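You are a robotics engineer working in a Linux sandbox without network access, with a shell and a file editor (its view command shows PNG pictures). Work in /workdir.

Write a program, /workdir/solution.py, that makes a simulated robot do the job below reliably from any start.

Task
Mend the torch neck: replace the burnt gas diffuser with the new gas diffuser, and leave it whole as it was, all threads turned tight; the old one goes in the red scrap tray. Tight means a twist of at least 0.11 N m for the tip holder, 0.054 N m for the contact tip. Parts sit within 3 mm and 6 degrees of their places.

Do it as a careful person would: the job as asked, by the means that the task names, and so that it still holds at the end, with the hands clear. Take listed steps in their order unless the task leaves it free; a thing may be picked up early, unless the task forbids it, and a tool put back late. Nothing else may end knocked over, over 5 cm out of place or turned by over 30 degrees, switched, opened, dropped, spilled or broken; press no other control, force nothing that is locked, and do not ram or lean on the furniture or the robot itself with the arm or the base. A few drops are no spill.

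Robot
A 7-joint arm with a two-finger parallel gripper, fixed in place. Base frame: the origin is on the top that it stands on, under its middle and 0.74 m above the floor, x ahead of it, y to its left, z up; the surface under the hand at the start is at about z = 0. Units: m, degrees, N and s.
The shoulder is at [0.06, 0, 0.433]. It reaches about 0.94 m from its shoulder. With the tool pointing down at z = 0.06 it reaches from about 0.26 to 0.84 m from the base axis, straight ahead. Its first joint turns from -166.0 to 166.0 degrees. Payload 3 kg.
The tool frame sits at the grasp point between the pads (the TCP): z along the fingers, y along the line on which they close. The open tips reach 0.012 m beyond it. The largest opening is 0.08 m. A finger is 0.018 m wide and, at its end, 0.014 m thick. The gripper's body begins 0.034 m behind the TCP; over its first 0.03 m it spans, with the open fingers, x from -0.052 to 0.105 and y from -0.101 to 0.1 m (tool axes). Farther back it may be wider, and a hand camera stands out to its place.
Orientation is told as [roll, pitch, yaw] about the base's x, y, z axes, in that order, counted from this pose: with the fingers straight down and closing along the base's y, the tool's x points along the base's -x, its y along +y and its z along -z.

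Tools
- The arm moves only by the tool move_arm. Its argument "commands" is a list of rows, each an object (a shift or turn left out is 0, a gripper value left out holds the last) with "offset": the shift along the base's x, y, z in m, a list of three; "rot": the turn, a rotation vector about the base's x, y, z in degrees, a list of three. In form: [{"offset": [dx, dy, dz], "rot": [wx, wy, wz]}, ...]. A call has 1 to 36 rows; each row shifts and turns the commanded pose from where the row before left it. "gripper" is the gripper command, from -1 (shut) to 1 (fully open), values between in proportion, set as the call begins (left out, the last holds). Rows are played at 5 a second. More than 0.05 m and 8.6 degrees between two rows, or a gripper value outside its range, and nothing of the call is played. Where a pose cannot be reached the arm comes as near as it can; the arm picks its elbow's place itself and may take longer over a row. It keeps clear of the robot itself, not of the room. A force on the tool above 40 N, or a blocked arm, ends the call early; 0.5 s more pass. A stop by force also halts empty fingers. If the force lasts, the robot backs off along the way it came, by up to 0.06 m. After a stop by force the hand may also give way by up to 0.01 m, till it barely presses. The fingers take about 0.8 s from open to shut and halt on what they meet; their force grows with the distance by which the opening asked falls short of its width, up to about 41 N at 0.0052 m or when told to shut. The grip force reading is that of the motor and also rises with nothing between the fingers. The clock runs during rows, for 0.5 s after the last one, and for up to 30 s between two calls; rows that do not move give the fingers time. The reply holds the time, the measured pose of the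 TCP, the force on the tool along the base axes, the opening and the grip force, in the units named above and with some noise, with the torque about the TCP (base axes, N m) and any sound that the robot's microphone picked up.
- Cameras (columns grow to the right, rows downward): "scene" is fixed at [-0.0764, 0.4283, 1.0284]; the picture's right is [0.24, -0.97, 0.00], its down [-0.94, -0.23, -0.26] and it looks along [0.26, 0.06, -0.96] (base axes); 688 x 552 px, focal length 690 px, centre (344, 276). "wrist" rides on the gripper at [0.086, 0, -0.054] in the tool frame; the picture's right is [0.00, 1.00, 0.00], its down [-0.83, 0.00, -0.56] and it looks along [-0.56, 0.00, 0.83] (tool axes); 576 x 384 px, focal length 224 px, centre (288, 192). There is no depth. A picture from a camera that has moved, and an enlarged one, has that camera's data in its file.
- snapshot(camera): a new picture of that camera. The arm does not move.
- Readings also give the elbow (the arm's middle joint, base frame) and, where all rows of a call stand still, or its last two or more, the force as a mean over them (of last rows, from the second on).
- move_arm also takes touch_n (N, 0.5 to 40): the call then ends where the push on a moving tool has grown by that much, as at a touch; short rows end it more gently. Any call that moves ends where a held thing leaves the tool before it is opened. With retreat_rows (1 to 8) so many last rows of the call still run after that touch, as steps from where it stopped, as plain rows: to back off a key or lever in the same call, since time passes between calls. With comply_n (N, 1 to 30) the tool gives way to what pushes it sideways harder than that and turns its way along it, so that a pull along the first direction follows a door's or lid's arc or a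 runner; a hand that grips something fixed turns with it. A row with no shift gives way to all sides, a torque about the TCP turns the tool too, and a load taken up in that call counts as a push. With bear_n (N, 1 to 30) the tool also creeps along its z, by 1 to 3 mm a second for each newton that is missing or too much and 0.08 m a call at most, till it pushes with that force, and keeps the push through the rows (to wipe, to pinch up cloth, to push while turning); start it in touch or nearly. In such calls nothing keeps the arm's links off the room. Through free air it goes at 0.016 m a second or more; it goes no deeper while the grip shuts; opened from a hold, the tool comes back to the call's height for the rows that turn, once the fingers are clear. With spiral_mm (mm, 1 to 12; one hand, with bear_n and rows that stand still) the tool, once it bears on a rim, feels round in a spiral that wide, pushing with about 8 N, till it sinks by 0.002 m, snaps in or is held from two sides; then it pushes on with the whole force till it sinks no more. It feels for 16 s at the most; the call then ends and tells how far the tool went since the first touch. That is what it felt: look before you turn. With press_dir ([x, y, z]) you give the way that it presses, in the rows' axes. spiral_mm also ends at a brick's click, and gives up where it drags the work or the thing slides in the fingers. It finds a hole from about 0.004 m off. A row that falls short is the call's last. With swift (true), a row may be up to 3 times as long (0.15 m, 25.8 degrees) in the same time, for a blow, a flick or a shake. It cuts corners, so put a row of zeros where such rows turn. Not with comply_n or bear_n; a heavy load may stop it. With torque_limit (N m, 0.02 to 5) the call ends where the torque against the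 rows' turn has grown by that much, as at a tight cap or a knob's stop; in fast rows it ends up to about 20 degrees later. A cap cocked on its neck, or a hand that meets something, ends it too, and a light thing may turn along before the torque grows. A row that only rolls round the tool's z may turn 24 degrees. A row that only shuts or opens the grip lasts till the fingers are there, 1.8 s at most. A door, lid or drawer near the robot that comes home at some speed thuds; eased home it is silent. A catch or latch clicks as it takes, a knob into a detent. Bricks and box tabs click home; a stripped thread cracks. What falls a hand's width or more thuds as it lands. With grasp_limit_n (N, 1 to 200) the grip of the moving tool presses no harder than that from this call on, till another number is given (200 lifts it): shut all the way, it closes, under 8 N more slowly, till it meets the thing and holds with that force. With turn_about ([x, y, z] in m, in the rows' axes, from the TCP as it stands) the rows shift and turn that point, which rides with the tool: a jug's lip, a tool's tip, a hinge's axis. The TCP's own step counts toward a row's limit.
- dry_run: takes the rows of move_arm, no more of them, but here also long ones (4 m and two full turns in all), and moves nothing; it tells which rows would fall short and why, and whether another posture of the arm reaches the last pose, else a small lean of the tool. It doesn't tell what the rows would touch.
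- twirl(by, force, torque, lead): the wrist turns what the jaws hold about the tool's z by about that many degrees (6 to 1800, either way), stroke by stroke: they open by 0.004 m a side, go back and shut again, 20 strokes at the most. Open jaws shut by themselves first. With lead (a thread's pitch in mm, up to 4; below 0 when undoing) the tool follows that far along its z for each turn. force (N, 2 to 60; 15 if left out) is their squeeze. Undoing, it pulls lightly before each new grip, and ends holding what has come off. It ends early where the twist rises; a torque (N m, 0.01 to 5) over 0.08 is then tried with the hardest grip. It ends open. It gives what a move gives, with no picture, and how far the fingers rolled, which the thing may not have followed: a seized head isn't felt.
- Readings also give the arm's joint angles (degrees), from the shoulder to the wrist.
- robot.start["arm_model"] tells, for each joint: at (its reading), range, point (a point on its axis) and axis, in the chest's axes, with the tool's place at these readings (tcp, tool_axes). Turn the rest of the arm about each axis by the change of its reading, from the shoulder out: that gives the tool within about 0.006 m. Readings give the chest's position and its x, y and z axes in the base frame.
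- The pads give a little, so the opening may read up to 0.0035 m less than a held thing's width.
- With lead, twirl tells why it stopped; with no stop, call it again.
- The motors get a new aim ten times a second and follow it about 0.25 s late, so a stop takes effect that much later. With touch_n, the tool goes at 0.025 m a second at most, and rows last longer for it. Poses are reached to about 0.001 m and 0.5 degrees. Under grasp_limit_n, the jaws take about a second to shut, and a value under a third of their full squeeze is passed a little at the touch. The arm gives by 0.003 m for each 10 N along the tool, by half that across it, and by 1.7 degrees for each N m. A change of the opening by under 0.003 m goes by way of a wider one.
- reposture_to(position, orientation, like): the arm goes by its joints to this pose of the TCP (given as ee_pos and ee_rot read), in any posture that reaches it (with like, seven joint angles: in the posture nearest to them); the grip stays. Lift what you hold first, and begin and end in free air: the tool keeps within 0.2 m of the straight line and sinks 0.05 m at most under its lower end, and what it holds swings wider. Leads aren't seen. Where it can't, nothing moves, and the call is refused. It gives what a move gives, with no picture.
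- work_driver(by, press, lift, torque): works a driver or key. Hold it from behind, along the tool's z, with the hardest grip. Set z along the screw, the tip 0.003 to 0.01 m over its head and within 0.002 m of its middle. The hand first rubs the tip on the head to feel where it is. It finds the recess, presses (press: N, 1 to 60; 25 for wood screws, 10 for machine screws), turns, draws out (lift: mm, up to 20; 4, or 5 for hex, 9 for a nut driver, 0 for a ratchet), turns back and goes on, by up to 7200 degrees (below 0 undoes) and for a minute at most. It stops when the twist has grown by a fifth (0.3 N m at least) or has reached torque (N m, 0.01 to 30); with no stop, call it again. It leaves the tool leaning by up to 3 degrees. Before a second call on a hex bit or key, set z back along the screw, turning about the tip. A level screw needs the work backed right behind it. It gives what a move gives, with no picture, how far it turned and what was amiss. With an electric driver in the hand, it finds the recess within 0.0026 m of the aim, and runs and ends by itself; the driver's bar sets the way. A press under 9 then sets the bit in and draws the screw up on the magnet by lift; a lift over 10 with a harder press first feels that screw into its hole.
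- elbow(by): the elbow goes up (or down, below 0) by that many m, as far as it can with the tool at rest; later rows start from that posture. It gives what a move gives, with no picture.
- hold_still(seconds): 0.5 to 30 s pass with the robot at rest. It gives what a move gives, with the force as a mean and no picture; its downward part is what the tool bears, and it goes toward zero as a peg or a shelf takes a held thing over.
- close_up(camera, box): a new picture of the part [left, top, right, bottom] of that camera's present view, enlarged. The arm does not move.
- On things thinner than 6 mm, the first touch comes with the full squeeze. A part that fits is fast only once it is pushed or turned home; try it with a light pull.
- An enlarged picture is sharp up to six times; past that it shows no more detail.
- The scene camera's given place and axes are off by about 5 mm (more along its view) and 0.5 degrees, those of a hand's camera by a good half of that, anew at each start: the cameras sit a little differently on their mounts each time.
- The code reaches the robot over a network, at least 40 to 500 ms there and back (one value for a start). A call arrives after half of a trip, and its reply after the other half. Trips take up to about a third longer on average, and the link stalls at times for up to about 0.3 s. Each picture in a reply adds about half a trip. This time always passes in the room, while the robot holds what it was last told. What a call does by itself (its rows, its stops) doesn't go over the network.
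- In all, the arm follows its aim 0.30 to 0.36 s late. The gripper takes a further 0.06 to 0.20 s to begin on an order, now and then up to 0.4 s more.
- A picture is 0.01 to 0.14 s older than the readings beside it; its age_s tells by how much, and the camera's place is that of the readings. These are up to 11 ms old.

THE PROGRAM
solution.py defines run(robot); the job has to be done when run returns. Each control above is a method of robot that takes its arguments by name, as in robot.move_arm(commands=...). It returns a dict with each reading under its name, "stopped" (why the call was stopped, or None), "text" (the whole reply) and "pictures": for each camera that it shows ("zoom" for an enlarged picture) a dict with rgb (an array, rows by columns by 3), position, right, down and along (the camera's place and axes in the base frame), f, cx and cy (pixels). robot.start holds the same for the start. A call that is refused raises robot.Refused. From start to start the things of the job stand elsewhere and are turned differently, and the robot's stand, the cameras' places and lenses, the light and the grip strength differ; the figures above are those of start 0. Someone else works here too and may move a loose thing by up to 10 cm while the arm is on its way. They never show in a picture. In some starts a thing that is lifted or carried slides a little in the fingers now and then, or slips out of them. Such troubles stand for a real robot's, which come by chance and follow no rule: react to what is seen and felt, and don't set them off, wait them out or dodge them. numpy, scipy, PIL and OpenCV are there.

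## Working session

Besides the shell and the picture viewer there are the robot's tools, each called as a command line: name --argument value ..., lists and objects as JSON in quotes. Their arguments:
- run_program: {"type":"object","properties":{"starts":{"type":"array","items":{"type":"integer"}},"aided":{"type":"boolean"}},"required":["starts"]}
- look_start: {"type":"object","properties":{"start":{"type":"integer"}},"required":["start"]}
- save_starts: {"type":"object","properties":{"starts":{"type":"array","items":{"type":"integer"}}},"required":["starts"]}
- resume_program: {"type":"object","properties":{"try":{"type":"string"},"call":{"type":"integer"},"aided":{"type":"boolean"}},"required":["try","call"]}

Start 0 reads:
time_s: 0.0
ee_pos: [0.3072, 0.3082, 0.447]
ee_rot: [0.0, 0.0, 0.0]
force: [-0.2, 0.2, -0.2]
ft_torque: [-0.01, -0.02, -0.01]
grip_width: 0.0799
grip_force: 0.0
joint angles: [48.8, -27.6, 2.3, 144.1, 1.2, 63.5, 50.3]
elbow: [0.0093, -0.0504, 0.7509]
chest position: [-0.0001, -0.0, 0.433]
chest axes: [[1.0, -0.0002, 0.0], [0.0002, 1.0, 0.0], [0.0, 0.0, 1.0]]
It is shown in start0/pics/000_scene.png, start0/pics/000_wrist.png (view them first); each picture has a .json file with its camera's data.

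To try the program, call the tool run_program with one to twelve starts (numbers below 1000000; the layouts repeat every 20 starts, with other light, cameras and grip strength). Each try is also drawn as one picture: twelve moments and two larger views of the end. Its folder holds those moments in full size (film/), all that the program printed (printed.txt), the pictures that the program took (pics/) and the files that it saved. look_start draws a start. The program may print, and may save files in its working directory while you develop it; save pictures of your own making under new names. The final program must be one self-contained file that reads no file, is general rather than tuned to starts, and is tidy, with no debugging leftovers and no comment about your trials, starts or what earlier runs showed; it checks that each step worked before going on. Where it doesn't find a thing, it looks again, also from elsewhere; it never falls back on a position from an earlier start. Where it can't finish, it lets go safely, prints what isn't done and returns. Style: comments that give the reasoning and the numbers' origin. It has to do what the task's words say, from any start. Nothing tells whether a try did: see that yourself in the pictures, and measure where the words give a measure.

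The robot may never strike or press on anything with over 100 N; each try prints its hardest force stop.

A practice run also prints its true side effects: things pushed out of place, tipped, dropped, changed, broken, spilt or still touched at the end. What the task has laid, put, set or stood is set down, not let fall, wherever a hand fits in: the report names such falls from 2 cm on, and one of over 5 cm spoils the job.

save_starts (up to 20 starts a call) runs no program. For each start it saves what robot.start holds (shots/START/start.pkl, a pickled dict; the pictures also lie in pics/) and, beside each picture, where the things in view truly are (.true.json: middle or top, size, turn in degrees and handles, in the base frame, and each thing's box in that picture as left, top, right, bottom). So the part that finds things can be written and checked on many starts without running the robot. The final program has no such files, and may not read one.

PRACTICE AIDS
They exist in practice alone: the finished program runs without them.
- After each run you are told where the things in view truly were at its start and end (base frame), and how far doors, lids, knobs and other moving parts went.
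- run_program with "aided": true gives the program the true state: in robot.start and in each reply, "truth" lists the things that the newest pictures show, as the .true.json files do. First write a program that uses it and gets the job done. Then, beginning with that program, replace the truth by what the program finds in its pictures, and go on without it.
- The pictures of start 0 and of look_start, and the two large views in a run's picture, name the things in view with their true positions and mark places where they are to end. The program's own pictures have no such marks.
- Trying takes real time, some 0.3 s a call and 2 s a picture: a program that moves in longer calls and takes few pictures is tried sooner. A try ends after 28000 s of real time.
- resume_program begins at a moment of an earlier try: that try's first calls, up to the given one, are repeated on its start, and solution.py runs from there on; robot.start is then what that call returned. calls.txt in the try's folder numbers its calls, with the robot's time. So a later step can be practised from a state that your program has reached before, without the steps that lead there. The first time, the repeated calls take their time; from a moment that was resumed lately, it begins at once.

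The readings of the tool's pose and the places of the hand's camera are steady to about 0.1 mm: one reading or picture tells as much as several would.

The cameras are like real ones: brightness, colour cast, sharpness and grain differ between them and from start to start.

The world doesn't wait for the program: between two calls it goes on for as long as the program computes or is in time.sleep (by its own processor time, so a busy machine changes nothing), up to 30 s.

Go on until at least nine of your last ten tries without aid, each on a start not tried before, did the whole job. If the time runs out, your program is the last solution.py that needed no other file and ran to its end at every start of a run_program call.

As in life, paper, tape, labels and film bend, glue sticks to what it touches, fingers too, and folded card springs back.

```bash
cd /workdir; ls -laR . | head -50; cat start0/pics/*.json; nproc; free -g; python3 -V
```

```text
.:
total 16
drwxr-xr-x  4 agent agent 4096 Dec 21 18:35 .
drwxr-xr-x 22 root  root  4096 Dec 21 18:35 ..
drwxr-xr-x  2 agent agent 4096 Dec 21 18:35 pics
drwxr-xr-x  3 agent agent 4096 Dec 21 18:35 start0

./pics:
total 8
drwxr-xr-x 2 agent agent 4096 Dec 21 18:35 .
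drwxr-xr-x 4 agent agent 4096 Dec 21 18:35 ..

./start0:
total 12
drwxr-xr-x 3 agent agent 4096 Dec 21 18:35 .
drwxr-xr-x 4 agent agent 4096 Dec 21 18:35 ..
drwxr-xr-x 2 agent agent 4096 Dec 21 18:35 pics

./start0/pics:
total 700
drwxr-xr-x 2 agent agent   4096 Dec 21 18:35 .
drwxr-xr-x 3 agent agent   4096 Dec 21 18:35 ..
-rw-r--r-- 1 agent agent    199 Jan  1  1970 000_scene.json
-rw-r--r-- 1 agent agent 427661 Jan  1  1970 000_scene.png
-rw-r--r-- 1 agent agent    197 Jan  1  1970 000_wrist.json
-rw-r--r-- 1 agent agent 266871 Jan  1  1970 000_wrist.png
{"position": [-0.0764, 0.4283, 1.0284], "right": [0.2396, -0.9709, 0.0], "down": [-0.9364, -0.2311, -0.2641], "along": [0.2564, 0.0633, -0.9645], "f": 689.5, "cx": 344.0, "cy": 276.0, "age_s": 0.049}{"position": [0.2217, 0.3081, 0.5003], "right": [0.0003, 1.0, -0.0003], "down": [0.8272, -0.0001, 0.5618], "along": [0.5618, -0.0004, -0.8272], "f": 223.5, "cx": 288.0, "cy": 192.0, "age_s": 0.037}2
               total        used        free      shared  buff/cache   available
Mem:               3           0           3           0           0           3
Swap:              0           0           0
Python 3.13.15
```

View /workdir/start0/pics/000_scene.png

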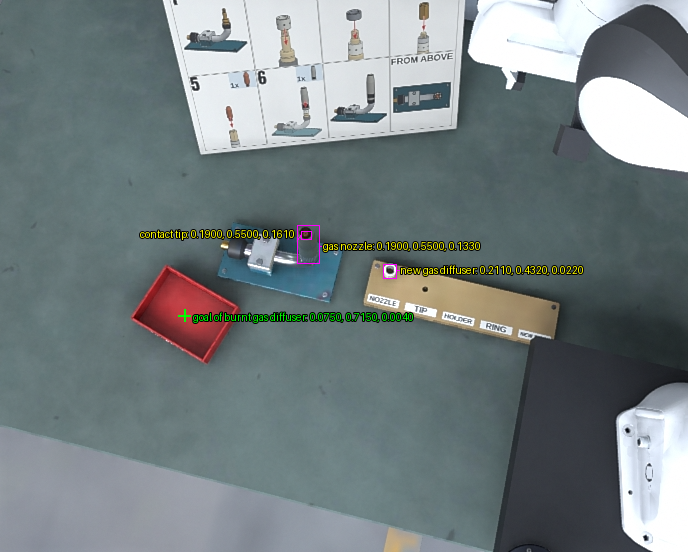

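View /workdir/start0/pics/000_wrist.png

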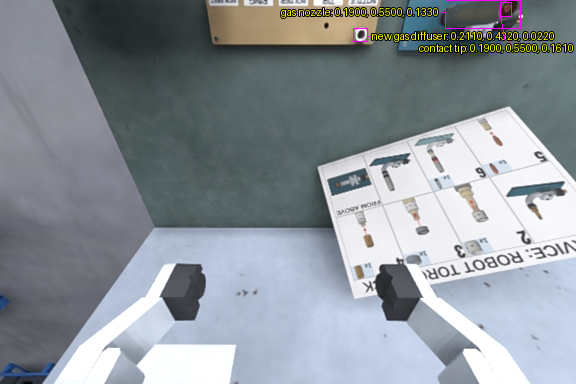

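save_starts --starts '[0,1,2,3,4,5,6,7,8,9,10,11,12,13,14,15,16,17,18,19]'

```text
shots/0: start.pkl, pics/000_scene.true.json, pics/000_wrist.true.json
shots/1: start.pkl, pics/000_scene.true.json, pics/000_wrist.true.json
shots/2: start.pkl, pics/000_scene.true.json, pics/000_wrist.true.json
shots/3: start.pkl, pics/000_scene.true.json, pics/000_wrist.true.json
shots/4: start.pkl, pics/000_scene.true.json, pics/000_wrist.true.json
shots/5: start.pkl, pics/000_scene.true.json, pics/000_wrist.true.json
shots/6: start.pkl, pics/000_scene.true.json, pics/000_wrist.true.json
shots/7: start.pkl, pics/000_scene.true.json, pics/000_wrist.true.json
shots/8: start.pkl, pics/000_scene.true.json, pics/000_wrist.true.json
shots/9: start.pkl, pics/000_scene.true.json, pics/000_wrist.true.json
shots/10: start.pkl, pics/000_scene.true.json, pics/000_wrist.true.json
shots/11: start.pkl, pics/000_scene.true.json, pics/000_wrist.true.json
shots/12: start.pkl, pics/000_scene.true.json, pics/000_wrist.true.json
shots/13: start.pkl, pics/000_scene.true.json, pics/000_wrist.true.json
shots/14: start.pkl, pics/000_scene.true.json, pics/000_wrist.true.json
shots/15: start.pkl, pics/000_scene.true.json, pics/000_wrist.true.json
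shots/16: start.pkl, pics/000_scene.true.json, pics/000_wrist.true.json
shots/17: start.pkl, pics/000_scene.true.json, pics/000_wrist.true.json
shots/18: start.pkl, pics/000_scene.true.json, pics/000_wrist.true.json
shots/19: start.pkl, pics/000_scene.true.json, pics/000_wrist.true.json
```

look_start --start 1

```text
time_s: 0.0
ee_pos: [0.2758, 0.3528, 0.4244]
ee_rot: [0.0, 0.0, 0.0]
force: [0.4, -1.2, -0.5]
ft_torque: [0.04, -0.01, 0.03]
grip_width: 0.0799
grip_force: 0.1
joint angles: [56.7, -22.9, 1.8, 143.5, 0.8, 59.4, 57.9]
elbow: [0.033, -0.0386, 0.7567]
chest position: [-0.0, 0.0001, 0.4331]
chest axes: [[1.0, -0.0002, 0.0], [0.0002, 1.0, 0.0], [0.0, 0.0, 1.0]]
pictures: runs/002_start1/pics/000_scene.png, runs/002_start1/pics/000_wrist.png
```

```bash
cd /workdir; cat shots/0/pics/000_scene.true.json; echo; cat shots/1/pics/000_scene.true.json; python3 -c "
import pickle
d=pickle.load(open('shots/0/start.pkl','rb'))
for k,v in d.items():
    if k!='pictures': print(k,v)
for k,v in d['pictures'].items():
    print(k,{a:(b if a!='rgb' else b.shape) for a,b in v.items()})
"; pip list 2>/dev/null
```

```text
{"time_s": 0.0, "things": [{"name": "new gas diffuser", "centre": [0.211, 0.432, 0.022], "size": [0.019, 0.019, 0.016], "yaw": -36.0, "tilt": 0, "foot_top_z": [0.014, 0.03], "box": [383, 264, 396, 278]}, {"name": "contact tip", "centre": [0.19, 0.55, 0.161], "size": [0.012, 0.012, 0.037], "yaw": -90.0, "tilt": 0, "foot_top_z": [0.142, 0.179], "box": [301, 231, 311, 239]}, {"name": "gas nozzle", "centre": [0.19, 0.55, 0.133], "size": [0.027, 0.027, 0.097], "yaw": -90.0, "tilt": 0, "foot_top_z": [0.084, 0.181], "box": [297, 225, 319, 263]}, {"name": "red scrap tray", "top": [0.075, 0.715, 0.004], "size": [0.12, 0.086], "yaw": -106.0}]}
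{"time_s": 0.0, "things": [{"name": "new gas diffuser", "centre": [0.34, 0.217, 0.008], "size": [0.019, 0.019, 0.016], "yaw": -54.0, "tilt": 0, "foot_top_z": [0.0, 0.016], "box": [533, 173, 545, 185]}, {"name": "contact tip", "centre": [0.24, 0.5, 0.161], "size": [0.012, 0.012, 0.037], "yaw": -90.0, "tilt": 0, "foot_top_z": [0.142, 0.179], "box": [416, 234, 424, 242]}, {"name": "gas nozzle", "centre": [0.24, 0.5, 0.133], "size": [0.027, 0.027, 0.097], "yaw": -90.0, "tilt": 0, "foot_top_z": [0.084, 0.181], "box": [406, 230, 427, 257]}, {"name": "red scrap tray", "top": [0.162, 0.722, 0.004], "size": [0.12, 0.086], "yaw": -75.0}]}stopped None
text time_s: 0.0
ee_pos: [0.3072, 0.3082, 0.447]
ee_rot: [0.0, 0.0, 0.0]
force: [-0.2, 0.2, -0.2]
ft_torque: [-0.01, -0.02, -0.01]
grip_width: 0.0799
grip_force: 0.0
joint angles: [48.8, -27.6, 2.3, 144.1, 1.2, 63.5, 50.3]
elbow: [0.0093, -0.0504, 0.7509]
chest position: [-0.0001, -0.0, 0.433]
chest axes: [[1.0, -0.0002, 0.0], [0.0002, 1.0, 0.0], [0.0, 0.0, 1.0]]
time_s 0.0
ee_pos [0.3072, 0.3082, 0.447]
ee_rot [0.0, 0.0, 0.0]
force [-0.2, 0.2, -0.2]
ft_torque [-0.01, -0.02, -0.01]
grip_width 0.0799
grip_force 0.0
joint angles [48.8, -27.6, 2.3, 144.1, 1.2, 63.5, 50.3]
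elbow [0.0093, -0.0504, 0.7509]
chest position [-0.0001, -0.0, 0.433]
chest axes [[1.0, -0.0002, 0.0], [0.0002, 1.0, 0.0], [0.0, 0.0, 1.0]]
arm_model {'at': [48.78, -27.6, 2.27, 144.08, 1.18, 63.52, 50.28], 'range': [[-164.0, 164.0], [-99.0, 99.0], [-164.0, 164.0], [6.0, 174.0], [-164.0, 164.0], [-33.0, 179.0], [-209.0, 119.0]], 'point': [[0.06, 0.0, 0.0], [0.06, 0.0, 0.0], [-0.0365, -0.1101, 0.2801], [0.0092, -0.053, 0.3183], [0.2511, 0.2407, 0.2208], [0.2511, 0.2407, 0.2208], [0.3074, 0.3083, 0.1138]], 'axis': [[0.0, 0.0, 1.0], [-0.7522, 0.659, 0.0], [-0.3053, -0.3485, 0.8862], [-0.7747, 0.6321, -0.0183], [0.5721, 0.6883, -0.446], [-0.769, 0.6393, 0.0001], [-0.0001, -0.0001, -1.0]], 'slides': [False, False, False, False, False, False, False], 'tcp': [0.3073, 0.3083, 0.0138], 'tool_axes': [[-1.0, 0.0002, 0.0001], [0.0002, 1.0, -0.0001], [-0.0001, -0.0001, -1.0]]}
scene {'position': array([-0.0764,  0.4283,  1.0284]), 'right': array([ 0.2396, -0.9709,  0.    ]), 'down': array([-0.9364, -0.2311, -0.2641]), 'along': array([ 0.2564,  0.0633, -0.9645]), 'f': 689.5, 'cx': 344.0, 'cy': 276.0, 'age_s': 0.049, 'rgb': (552, 688, 3)}
wrist {'position': array([0.2217, 0.3081, 0.5003]), 'right': array([ 3.e-04,  1.e+00, -3.e-04]), 'down': array([ 8.272e-01, -1.000e-04,  5.618e-01]), 'along': array([ 5.618e-01, -4.000e-04, -8.272e-01]), 'f': 223.5, 'cx': 288.0, 'cy': 192.0, 'age_s': 0.037, 'rgb': (384, 576, 3)}
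```

```bash
cd /workdir; mkdir -p work; python3 -c "
from PIL import Image
for j in range(5):
    M=Image.new('RGB',(688*2,552*2))
    for i in range(4):
        M.paste(Image.open(f'shots/{j*4+i}/pics/000_scene.png'),((i%2)*688,(i//2)*552))
    M.save(f'work/m{j}.png')
"
```

```text
(no output)
```

View /workdir/work/m0.png

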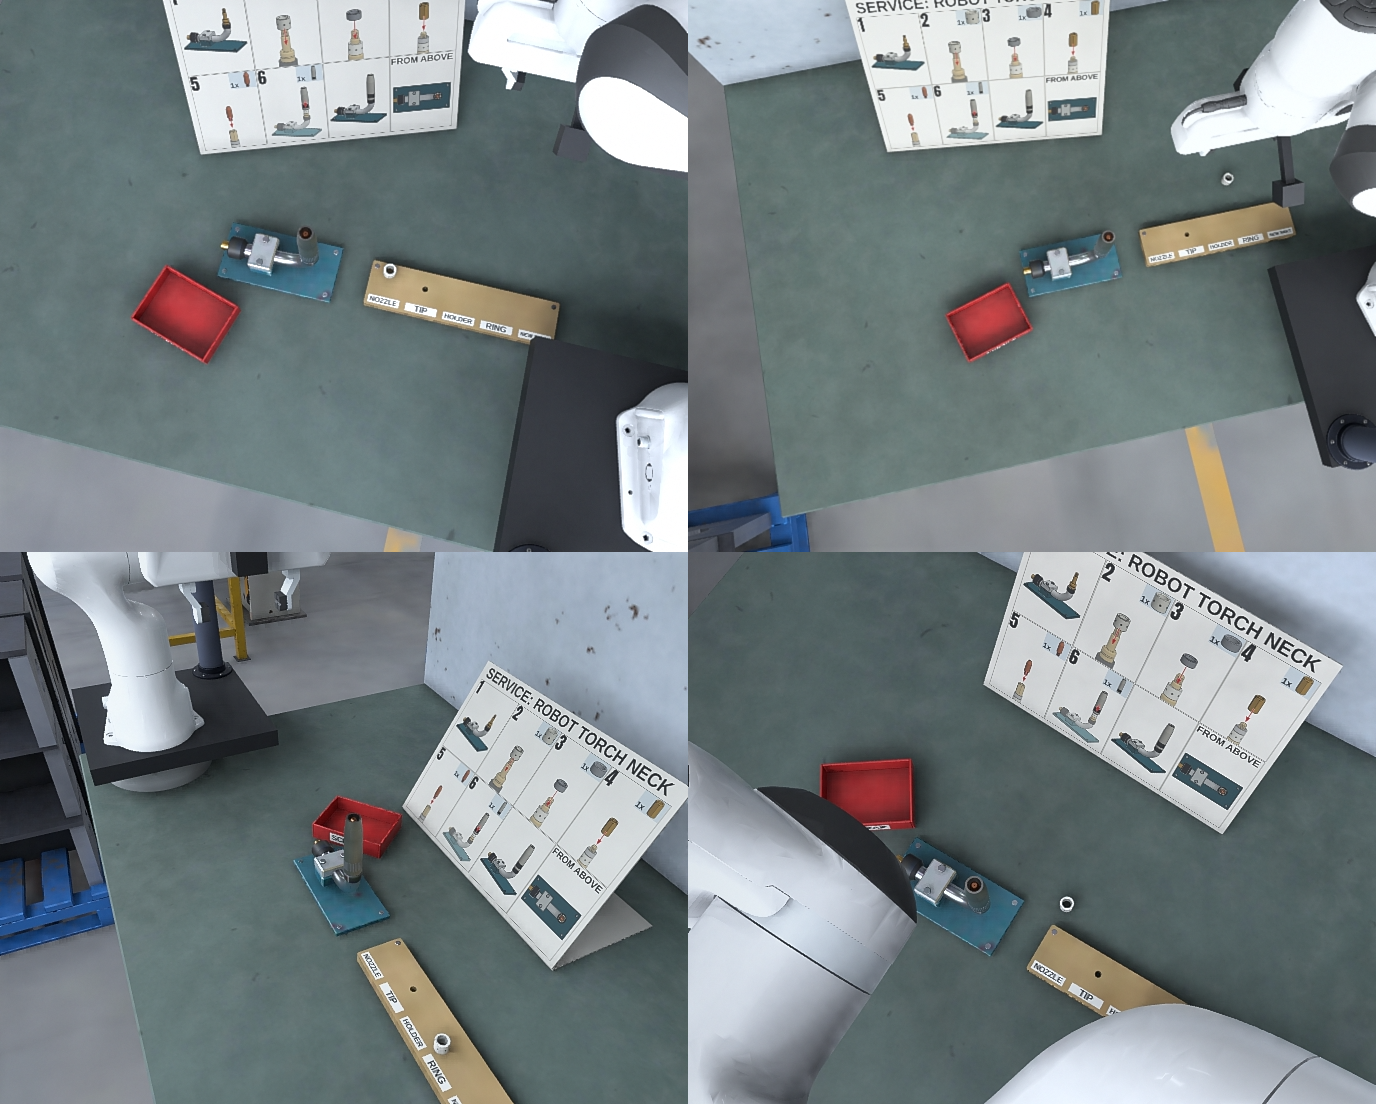

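View /workdir/work/m1.png

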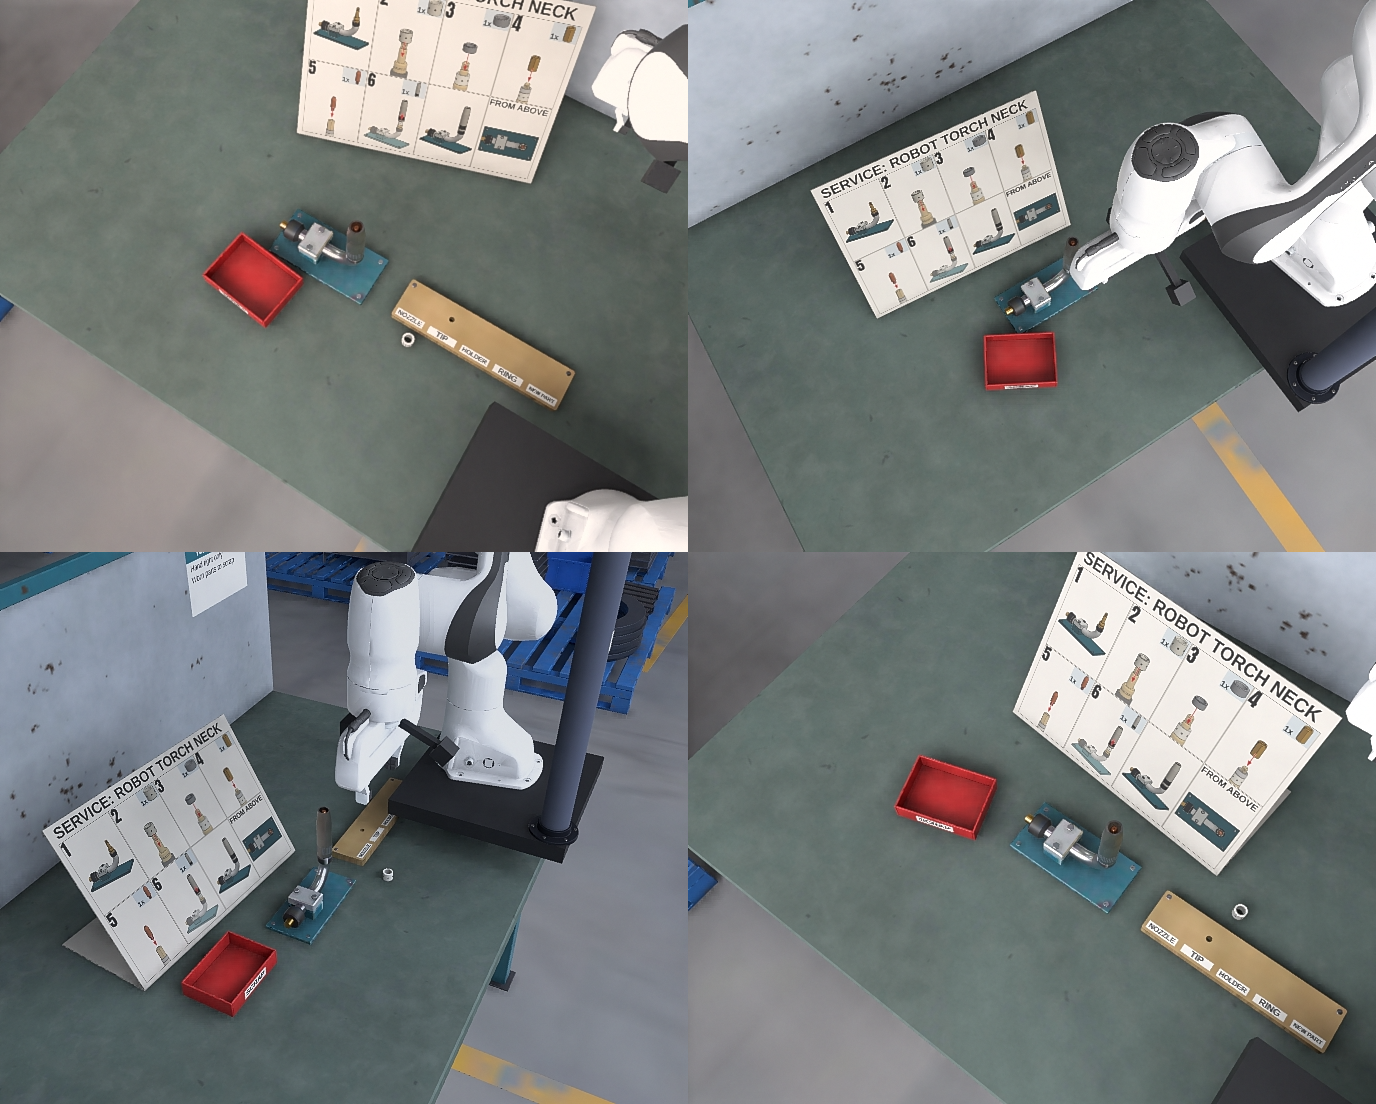

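View /workdir/work/m2.png

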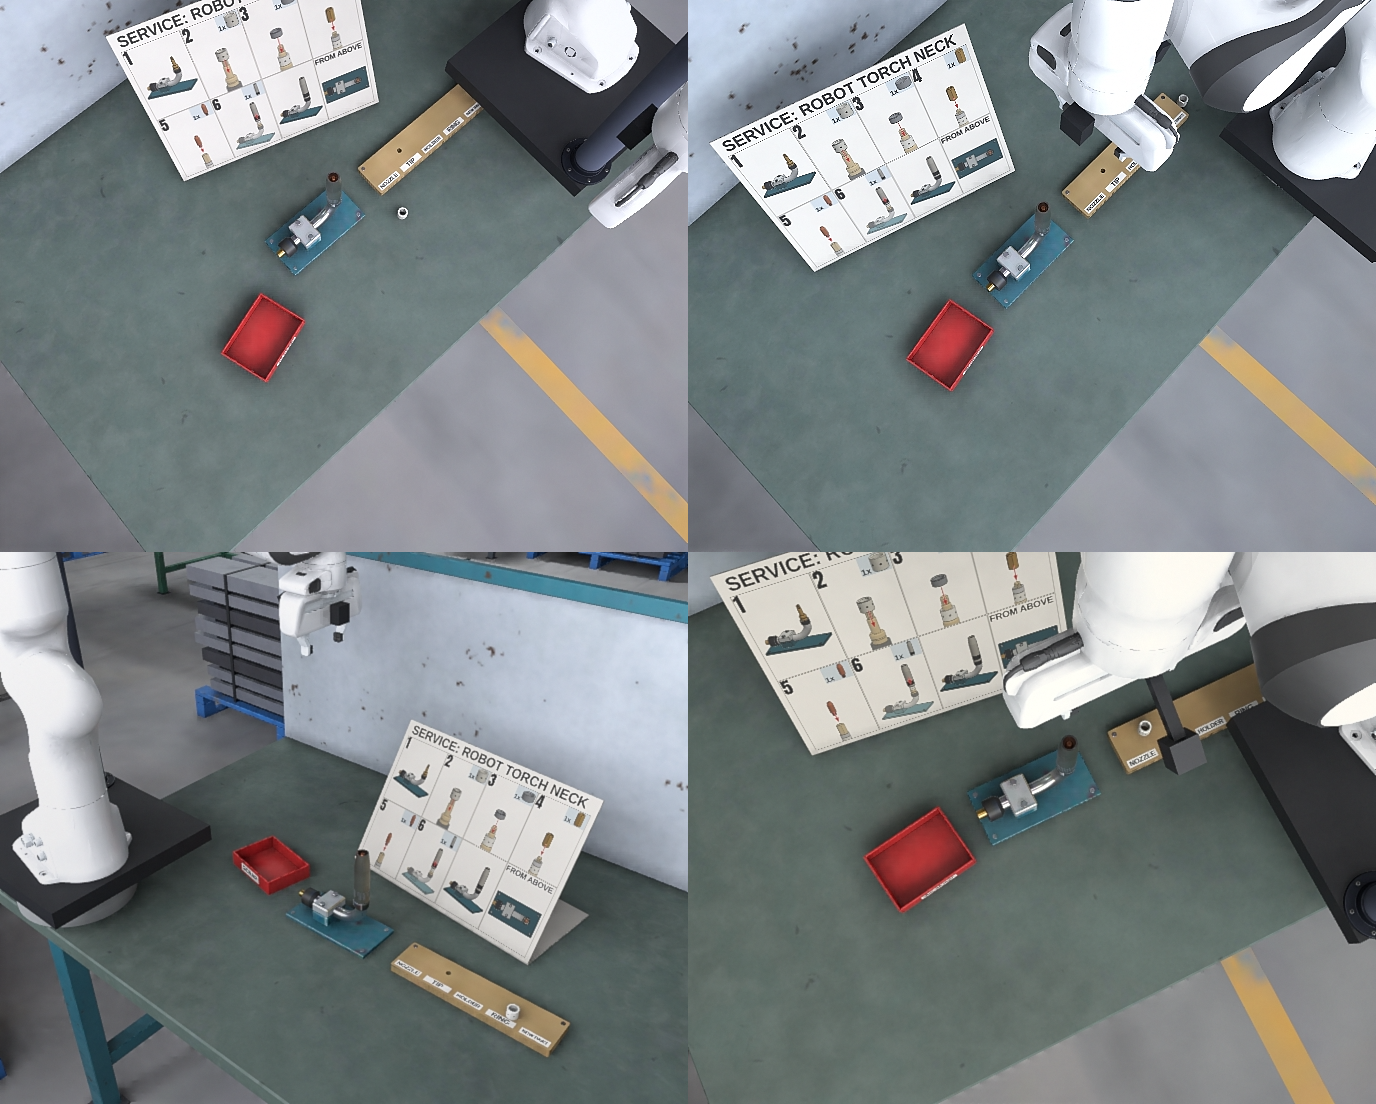

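View /workdir/work/m3.png

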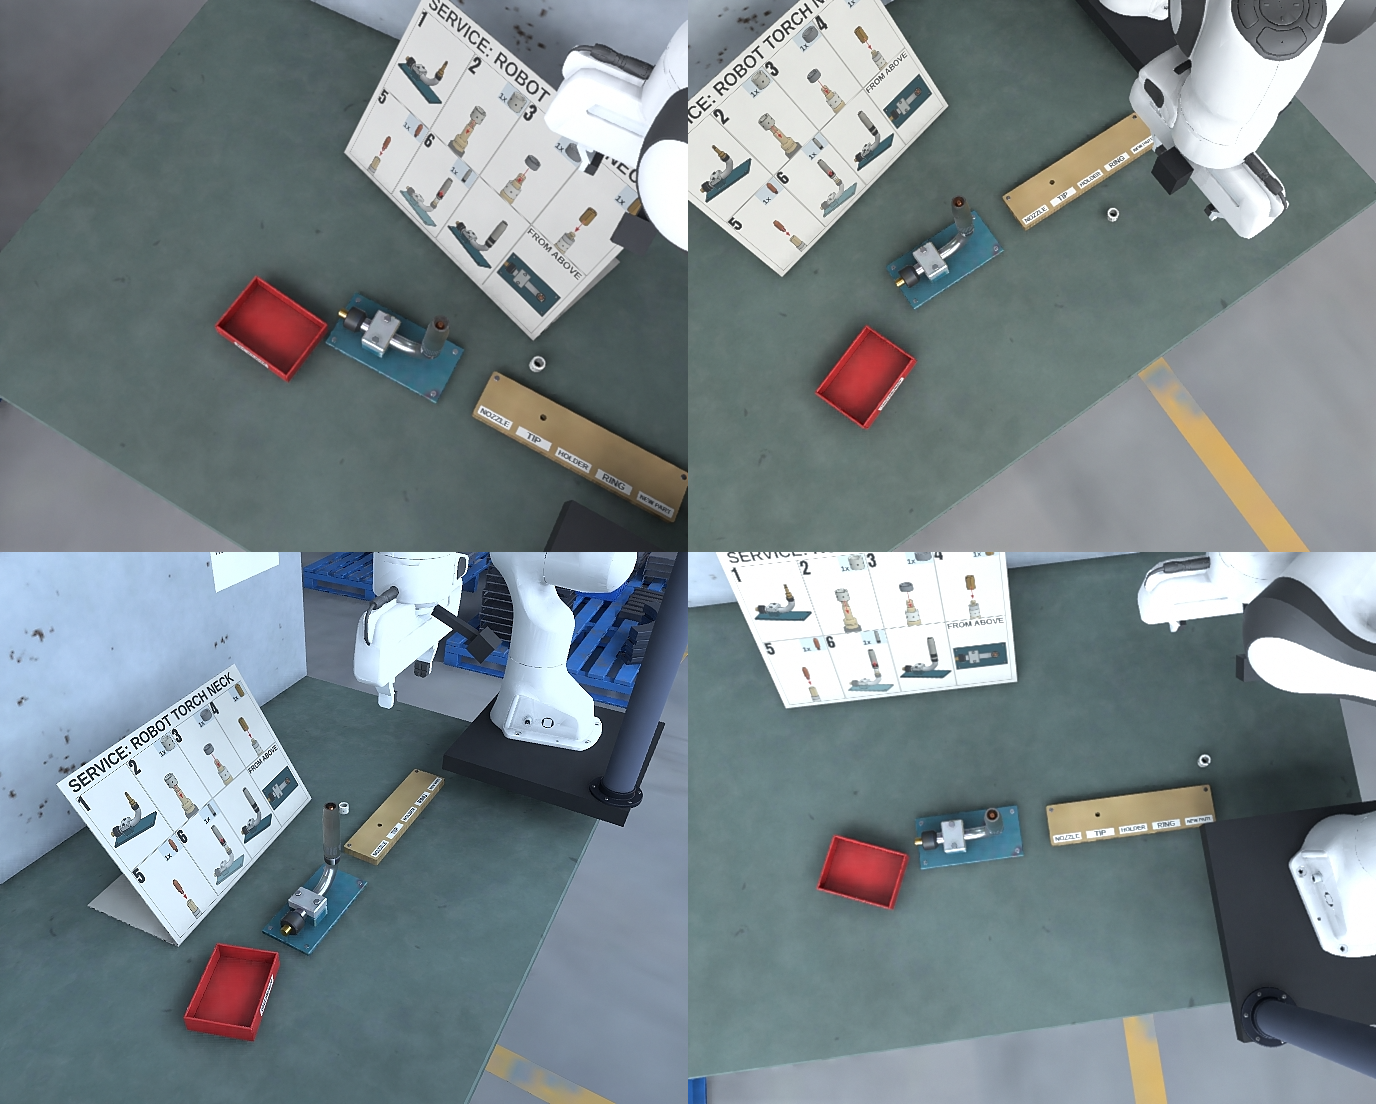

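View /workdir/work/m4.png

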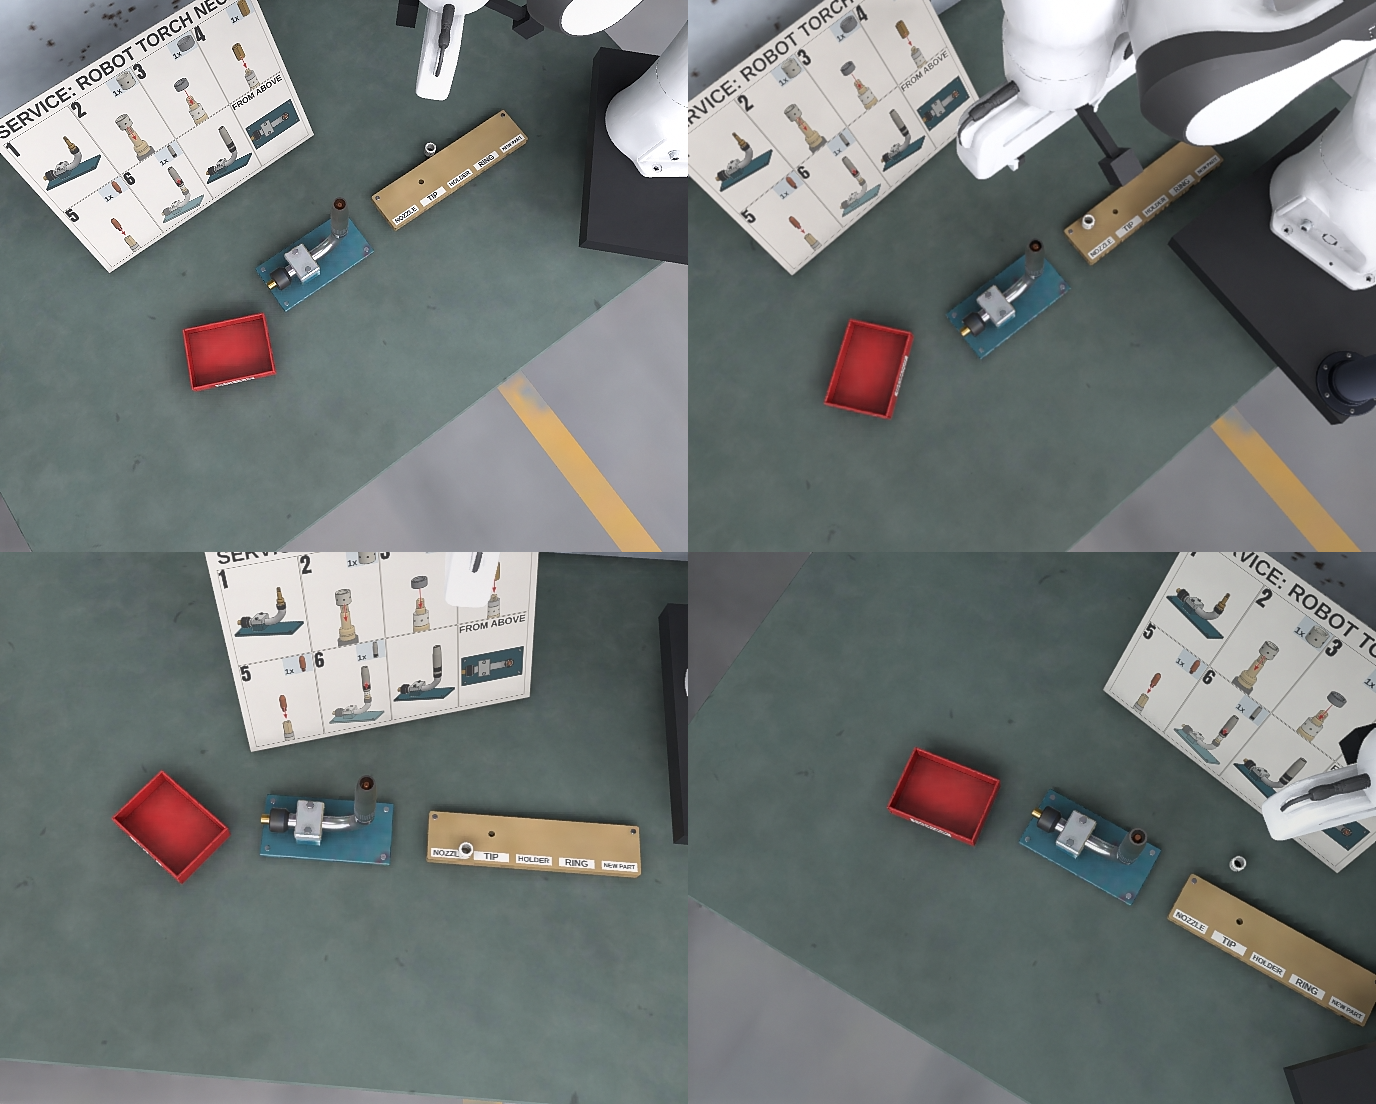

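```bash
cd /workdir; python3 -c "
import pickle,json
for s in range(20):
    d=pickle.load(open(f'shots/{s}/start.pkl','rb'))
    T={}
    for c in ['scene','wrist']:
        for t in json.load(open(f'shots/{s}/pics/000_{c}.true.json'))['things']: T[t['name']]=t
    print(s,d['ee_pos'],d['ee_rot'],'cam',d['pictures']['scene']['position'],d['pictures']['scene']['f'],d['pictures']['wrist']['f'])
    print('   ',' | '.join(f\"{n[:10]} {t.get('centre',t.get('top'))} {t['size']} y{t['yaw']} t{t.get('tilt','')}\" for n,t in T.items()))
"
```

```text
0 [0.3072, 0.3082, 0.447] [0.0, 0.0, 0.0] cam [-0.0764  0.4283  1.0284] 689.5 223.5
    new gas di [0.211, 0.432, 0.022] [0.019, 0.019, 0.016] y-36.0 t0 | contact ti [0.19, 0.55, 0.161] [0.012, 0.012, 0.037] y-90.0 t0 | gas nozzle [0.19, 0.55, 0.133] [0.027, 0.027, 0.097] y-90.0 t0 | red scrap  [0.075, 0.715, 0.004] [0.12, 0.086] y-106.0 t
1 [0.2758, 0.3528, 0.4244] [0.0, 0.0, 0.0] cam [0.0457 0.6679 1.1183] 602.4 223.5
    new gas di [0.34, 0.217, 0.008] [0.019, 0.019, 0.016] y-54.0 t0 | contact ti [0.24, 0.5, 0.161] [0.012, 0.012, 0.037] y-90.0 t0 | gas nozzle [0.24, 0.5, 0.133] [0.027, 0.027, 0.097] y-90.0 t0 | red scrap  [0.162, 0.722, 0.004] [0.12, 0.086] y-75.0 t
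2 [0.4763, 0.0849, 0.4629] [0.0, 0.0, 0.0] cam [ 1.1614 -0.1023  0.7048] 621.7 223.5
    new gas di [0.817, 0.187, 0.022] [0.019, 0.019, 0.016] y-7.0 t0 | gas nozzle [0.55, 0.19, 0.133] [0.027, 0.027, 0.097] y0.0 t0 | red scrap  [0.38, 0.278, 0.004] [0.12, 0.086] y39.0 t
3 [0.0582, 0.5182, 0.4275] [0.0, 0.0, 0.0] cam [0.0518 0.2943 1.039 ] 755.6 223.5
    new gas di [0.26, 0.357, 0.008] [0.019, 0.019, 0.016] y-111.0 t0 | contact ti [0.19, 0.45, 0.161] [0.012, 0.012, 0.037] y-90.0 t0 | gas nozzle [0.19, 0.45, 0.133] [0.027, 0.027, 0.097] y-90.0 t0 | red scrap  [0.249, 0.681, 0.004] [0.12, 0.086] y-55.0 t
4 [0.4325, 0.22, 0.3789] [0.0, 0.0, 0.0] cam [-0.0802  0.321   0.9958] 645.4 223.5
    new gas di [0.184, 0.366, 0.008] [0.019, 0.019, 0.016] y-53.0 t0 | contact ti [0.24, 0.5, 0.161] [0.012, 0.012, 0.037] y-90.0 t0 | gas nozzle [0.24, 0.5, 0.133] [0.027, 0.027, 0.097] y-90.0 t0 | red scrap  [0.138, 0.629, 0.004] [0.12, 0.086] y-97.0 t
5 [0.1014, 0.4023, 0.3848] [0.0, 0.0, 0.0] cam [-0.1888  0.7528  1.365 ] 758.3 223.5
    new gas di [0.347, 0.147, 0.008] [0.019, 0.019, 0.016] y-20.0 t0 | contact ti [0.24, 0.4, 0.161] [0.012, 0.012, 0.037] y-90.0 t0 | gas nozzle [0.24, 0.4, 0.133] [0.027, 0.027, 0.097] y-90.0 t0 | red scrap  [0.15, 0.565, 0.004] [0.12, 0.086] y-119.0 t | scrap tray [0.15, 0.565, 0.015] [0.13, 0.096, 0.03] y-119.0 t0
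6 [0.0394, 0.5178, 0.3647] [0.0, 0.0, 0.0] cam [-0.3137  1.3294  0.9475] 758.3 223.5
    new gas di [0.098, 0.32, 0.008] [0.019, 0.019, 0.016] y176.0 t0 | gas nozzle [0.19, 0.4, 0.133] [0.027, 0.027, 0.097] y-90.0 t0 | red scrap  [0.226, 0.663, 0.004] [0.12, 0.086] y-91.0 t | scrap tray [0.226, 0.663, 0.015] [0.13, 0.096, 0.03] y-91.0 t0
7 [0.3983, 0.2508, 0.3631] [0.0, 0.0, 0.0] cam [-0.1081  0.3663  1.005 ] 710.5 223.5
    new gas di [0.311, 0.308, 0.008] [0.019, 0.019, 0.016] y-133.0 t0 | contact ti [0.24, 0.5, 0.161] [0.012, 0.012, 0.037] y-90.0 t0 | gas nozzle [0.24, 0.5, 0.133] [0.027, 0.027, 0.097] y-90.0 t0 | red scrap  [0.198, 0.765, 0.004] [0.12, 0.086] y-73.0 t | leaflet [0.459, 0.561, 0.133] [0.42, 0.193, 0.265] y-96.0 t0
8 [-0.2262, 0.3423, 0.4291] [0.0, 0.0, 0.0] cam [-0.188   0.7725  1.0619] 572.6 223.5
    new gas di [0.0, 0.455, 0.008] [0.019, 0.019, 0.016] y132.0 t0 | contact ti [0.09, 0.55, 0.161] [0.012, 0.012, 0.037] y-90.0 t0 | gas nozzle [0.09, 0.55, 0.133] [0.027, 0.027, 0.097] y-90.0 t0 | red scrap  [-0.007, 0.809, 0.004] [0.12, 0.086] y-73.0 t
9 [0.4283, -0.2212, 0.3772] [0.0, 0.0, -0.1] cam [ 0.7362 -0.0307  1.0673] 590.1 223.5
    new gas di [0.103, -0.236, 0.008] [0.019, 0.019, 0.016] y-95.0 t0 | contact ti [0.5, -0.24, 0.161] [0.012, 0.012, 0.037] y180.0 t0 | gas nozzle [0.5, -0.24, 0.133] [0.027, 0.027, 0.097] y180.0 t0 | red scrap  [0.755, -0.219, 0.004] [0.12, 0.086] y-170.0 t
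10 [0.1897, 0.5065, 0.3971] [0.0, 0.0, 0.0] cam [ 1.1207 -0.576   0.9034] 758.3 223.5
    new gas di [0.804, 0.232, 0.022] [0.019, 0.019, 0.016] y-51.0 t0 | gas nozzle [0.5, 0.24, 0.133] [0.027, 0.027, 0.097] y0.0 t0 | red scrap  [0.24, 0.282, 0.004] [0.12, 0.086] y-13.0 t
11 [0.1504, 0.4386, 0.4494] [0.0, 0.0, 0.0] cam [-0.039   0.6037  1.0152] 700.7 223.5
    new gas di [0.204, 0.309, 0.022] [0.019, 0.019, 0.016] y162.0 t0 | contact ti [0.19, 0.45, 0.161] [0.012, 0.012, 0.037] y-90.0 t0 | gas nozzle [0.19, 0.45, 0.133] [0.027, 0.027, 0.097] y-90.0 t0 | red scrap  [0.17, 0.692, 0.004] [0.12, 0.086] y-81.0 t
12 [0.3416, 0.3428, 0.4556] [0.0, 0.0, 0.0] cam [-0.0612  0.4244  0.9941] 711.2 223.5
    new gas di [0.316, 0.31, 0.008] [0.019, 0.019, 0.016] y99.0 t0 | contact ti [0.24, 0.45, 0.161] [0.012, 0.012, 0.037] y-90.0 t0 | gas nozzle [0.24, 0.45, 0.133] [0.027, 0.027, 0.097] y-90.0 t0 | red scrap  [0.174, 0.666, 0.004] [0.12, 0.086] y-96.0 t | leaflet [0.508, 0.494, 0.133] [0.42, 0.193, 0.265] y-110.0 t0
13 [0.3488, 0.4159, 0.3786] [0.0, 0.0, 0.0] cam [0.6773 0.567  1.0464] 652.4 223.5
    new gas di [0.321, 0.309, 0.008] [0.019, 0.019, 0.016] y162.0 t0 | contact ti [0.55, 0.21, 0.161] [0.012, 0.012, 0.037] y180.0 t0 | gas nozzle [0.55, 0.21, 0.133] [0.027, 0.027, 0.097] y180.0 t0 | red scrap  [0.809, 0.308, 0.004] [0.12, 0.086] y-159.0 t
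14 [0.0892, 0.5258, 0.4038] [0.0, 0.0, 0.0] cam [-0.215   1.1512  0.7369] 604.1 223.5
    new gas di [0.287, 0.358, 0.008] [0.019, 0.019, 0.016] y-121.0 t0 | contact ti [0.19, 0.55, 0.161] [0.012, 0.012, 0.037] y-90.0 t0 | gas nozzle [0.19, 0.55, 0.133] [0.027, 0.027, 0.097] y-90.0 t0 | red scrap  [0.196, 0.803, 0.004] [0.12, 0.086] y-69.0 t
15 [0.3444, 0.2504, 0.4237] [0.0, 0.0, 0.0] cam [0.0078 0.5152 1.1453] 659.2 223.5
    new gas di [0.27, 0.17, 0.008] [0.019, 0.019, 0.016] y-29.0 t0 | contact ti [0.19, 0.55, 0.161] [0.012, 0.012, 0.037] y-90.0 t0 | gas nozzle [0.19, 0.55, 0.133] [0.027, 0.027, 0.097] y-90.0 t0 | red scrap  [0.152, 0.786, 0.004] [0.12, 0.086] y-113.0 t
16 [0.4313, 0.1018, 0.3592] [0.0, 0.0, 0.0] cam [0.4708 0.5869 1.0297] 640.9 223.5
    new gas di [0.397, 0.058, 0.008] [0.019, 0.019, 0.016] y103.0 t0 | contact ti [0.523, 0.255, 0.161] [0.012, 0.012, 0.037] y-135.0 t0 | gas nozzle [0.523, 0.255, 0.133] [0.027, 0.027, 0.097] y-135.0 t0 | red scrap  [0.663, 0.466, 0.004] [0.12, 0.086] y-158.0 t
17 [0.2648, 0.3657, 0.4188] [0.0, 0.0, 0.0] cam [0.0249 0.5956 1.0155] 660.9 223.5
    new gas di [0.26, 0.272, 0.022] [0.019, 0.019, 0.016] y-49.0 t0 | contact ti [0.24, 0.4, 0.161] [0.012, 0.012, 0.037] y-90.0 t0 | gas nozzle [0.24, 0.4, 0.133] [0.027, 0.027, 0.097] y-90.0 t0 | red scrap  [0.286, 0.679, 0.004] [0.12, 0.086] y-51.0 t
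18 [0.4796, 0.0733, 0.44] [0.0, 0.0, -0.1] cam [0.5535 0.5549 1.0073] 758.3 223.5
    new gas di [0.41, 0.231, 0.022] [0.019, 0.019, 0.016] y0.0 t0 | contact ti [0.55, 0.21, 0.161] [0.012, 0.012, 0.037] y180.0 t0 | gas nozzle [0.55, 0.21, 0.133] [0.027, 0.027, 0.097] y180.0 t0 | red scrap  [0.815, 0.226, 0.004] [0.12, 0.086] y143.0 t | leaflet [0.548, -0.053, 0.133] [0.42, 0.193, 0.265] y-163.0 t0
19 [0.3958, 0.1589, 0.3655] [0.0, 0.0, 0.0] cam [0.307  0.4968 1.0465] 755.7 223.5
    new gas di [0.41, 0.17, 0.008] [0.019, 0.019, 0.016] y40.0 t0 | contact ti [0.452, 0.325, 0.161] [0.012, 0.012, 0.037] y-135.0 t0 | gas nozzle [0.452, 0.325, 0.133] [0.027, 0.027, 0.097] y-135.0 t0 | red scrap  [0.608, 0.54, 0.004] [0.12, 0.086] y-127.0 t | leaflet [0.59, 0.079, 0.133] [0.42, 0.193, 0.265] y-146.0 t0
```

```bash
cd /workdir; cat > solution.py <<'E'
import numpy as np
from PIL import Image
def run(robot):
    print(robot.start.get('truth'))
    for i,b in enumerate([[340,0,520,150],[480,60,660,240],[320,100,480,250],[420,160,600,330],[320,230,470,380],[200,190,340,310],[450,300,670,510]]):
        r=robot.close_up(camera='scene',box=b)
        p=r['pictures']['zoom']
        print({k:(v if k!='rgb' else v.shape) for k,v in p.items()}, r['text'])
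    print([a for a in dir(robot) if not a.startswith('_')])
E
```

```text
(no output)
```

run_program --starts '[7]' --aided true

```text
start 7: the program ran to its end; ended at 4 s after 7 calls; force stops 0; side effects: none; picture: runs/003_start7/film.png
truly, at the start (base frame, m): new gas diffuser middle [0.311, 0.308, 0.008], turned -133.0 degrees; contact tip middle [0.24, 0.5, 0.161], turned -90.0 degrees; gas nozzle middle [0.24, 0.5, 0.133], turned -90.0 degrees; red scrap tray top [0.198, 0.765, 0.004], turned -73.0 degrees; leaflet middle [0.459, 0.561, 0.133], turned -96.0 degrees
truly, at the end (base frame, m): new gas diffuser middle [0.311, 0.308, 0.008], turned -133.0 degrees; contact tip middle [0.24, 0.5, 0.161], turned -90.0 degrees; gas nozzle middle [0.24, 0.5, 0.133], turned -90.0 degrees; red scrap tray top [0.198, 0.765, 0.004], turned -73.0 degrees; leaflet middle [0.459, 0.561, 0.133], turned -96.0 degrees
4, 0.5, 0.133], 'size': [0.027, 0.027, 0.097], 'yaw': -90.0, 'tilt': 0, 'foot_top_z': [0.084, 0.181]}, {'name': 'red scrap tray', 'top': [0.198, 0.765, 0.004], 'size': [0.12, 0.086], 'yaw': -73.0}, {'name': 'leaflet', 'centre': [0.459, 0.561, 0.133], 'size': [0.42, 0.193, 0.265], 'yaw': -96.0, 'tilt': 0, 'foot_top_z': [0.0, 0.265]}]
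{'position': array([-0.1081,  0.3663,  1.005 ]), 'right': array([ 0.5973, -0.802 ,  0.    ]), 'down': array([-0.7369, -0.5488, -0.3948]), 'along': array([ 0.3166,  0.2358, -0.9188]), 'f': 2614.7, 'cx': 27.5, 'cy': 1015.7, 'age_s': 0.056, 'rgb': (552, 688, 3)} 3.68 times; it has an f, cx and cy of its own
{'position': array([-0.1081,  0.3663,  1.005 ]), 'right': array([ 0.5973, -0.802 ,  0.    ]), 'down': array([-0.7369, -0.5488, -0.3948]), 'along': array([ 0.3166,  0.2358, -0.9188]), 'f': 2178.9, 'cx': -349.1, 'cy': 662.4, 'age_s': 0.102, 'rgb': (552, 688, 3)} 3.07 times; it has an f, cx and cy of its own
{'position': array([-0.1081,  0.3663,  1.005 ]), 'right': array([ 0.5973, -0.802 ,  0.    ]), 'down': array([-0.7369, -0.5488, -0.3948]), 'along': array([ 0.3166,  0.2358, -0.9188]), 'f': 2614.7, 'cx': 137.9, 'cy': 647.7, 'age_s': 0.081, 'rgb': (552, 688, 3)} 3.68 times; it has an f, cx and cy of its own
{'position': array([-0.1081,  0.3663,  1.005 ]), 'right': array([ 0.5973, -0.802 ,  0.    ]), 'down': array([-0.7369, -0.5488, -0.3948]), 'along': array([ 0.3166,  0.2358, -0.9188]), 'f': 2307.1, 'cx': -195.0, 'cy': 376.7, 'age_s': 0.05, 'rgb': (552, 688, 3)} 3.25 times; it has an f, cx and cy of its own
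{'position': array([-0.1081,  0.3663,  1.005 ]), 'right': array([ 0.5973, -0.802 ,  0.    ]), 'down': array([-0.7369, -0.5488, -0.3948]), 'along': array([ 0.3166,  0.2358, -0.9188]), 'f': 2614.7, 'cx': 156.3, 'cy': 169.3, 'age_s': 0.066, 'rgb': (552, 688, 3)} 3.68 times; it has an f, cx and cy of its own
{'position': array([-0.1081,  0.3663,  1.005 ]), 'right': array([ 0.5973, -0.802 ,  0.    ]), 'down': array([-0.7369, -0.5488, -0.3948]), 'along': array([ 0.3166,  0.2358, -0.9188]), 'f': 3268.3, 'cx': 684.4, 'cy': 395.6, 'age_s': 0.105, 'rgb': (552, 688, 3)} 4.60 times; it has an f, cx and cy of its own
{'position': array([-0.1081,  0.3663,  1.005 ]), 'right': array([ 0.5973, -0.802 ,  0.    ]), 'down': array([-0.7369, -0.5488, -0.3948]), 'along': array([ 0.3166,  0.2358, -0.9188]), 'f': 1867.6, 'cx': -216.2, 'cy': -63.1, 'age_s': 0.065, 'rgb': (552, 688, 3)} 2.63 times; it has an f, cx and cy of its own
['Refused', 'start']
```

```bash
cd /workdir; ls runs/003_start7 runs/003_start7/pics; cat > work/mont.py <<'E'
import sys
from PIL import Image
out=sys.argv[1]; cols=int(sys.argv[2]); sc=float(sys.argv[3]); fs=sys.argv[4:]
ims=[Image.open(f).convert('RGB') for f in fs]
ims=[i.resize((int(i.width*sc),int(i.height*sc)),Image.LANCZOS) for i in ims]
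w=max(i.width for i in ims);h=max(i.height for i in ims)
M=Image.new('RGB',(w*cols,h*((len(ims)+cols-1)//cols)))
for k,i in enumerate(ims): M.paste(i,((k%cols)*w,(k//cols)*h))
M.save(out)
E
python3 work/mont.py work/a.png 2 1 $(ls runs/003_start7/pics/*zoom*.png | head -6)
```

```text
runs/003_start7:
calls.txt
film
film.png
pics
printed.txt
solution.py

runs/003_start7/pics:
000_scene.json
000_scene.png
000_wrist.json
000_wrist.png
001_zoom.json
001_zoom.png
002_zoom.json
002_zoom.png
003_zoom.json
003_zoom.png
004_zoom.json
004_zoom.png
005_zoom.json
005_zoom.png
006_zoom.json
006_zoom.png
007_zoom.json
007_zoom.png
```

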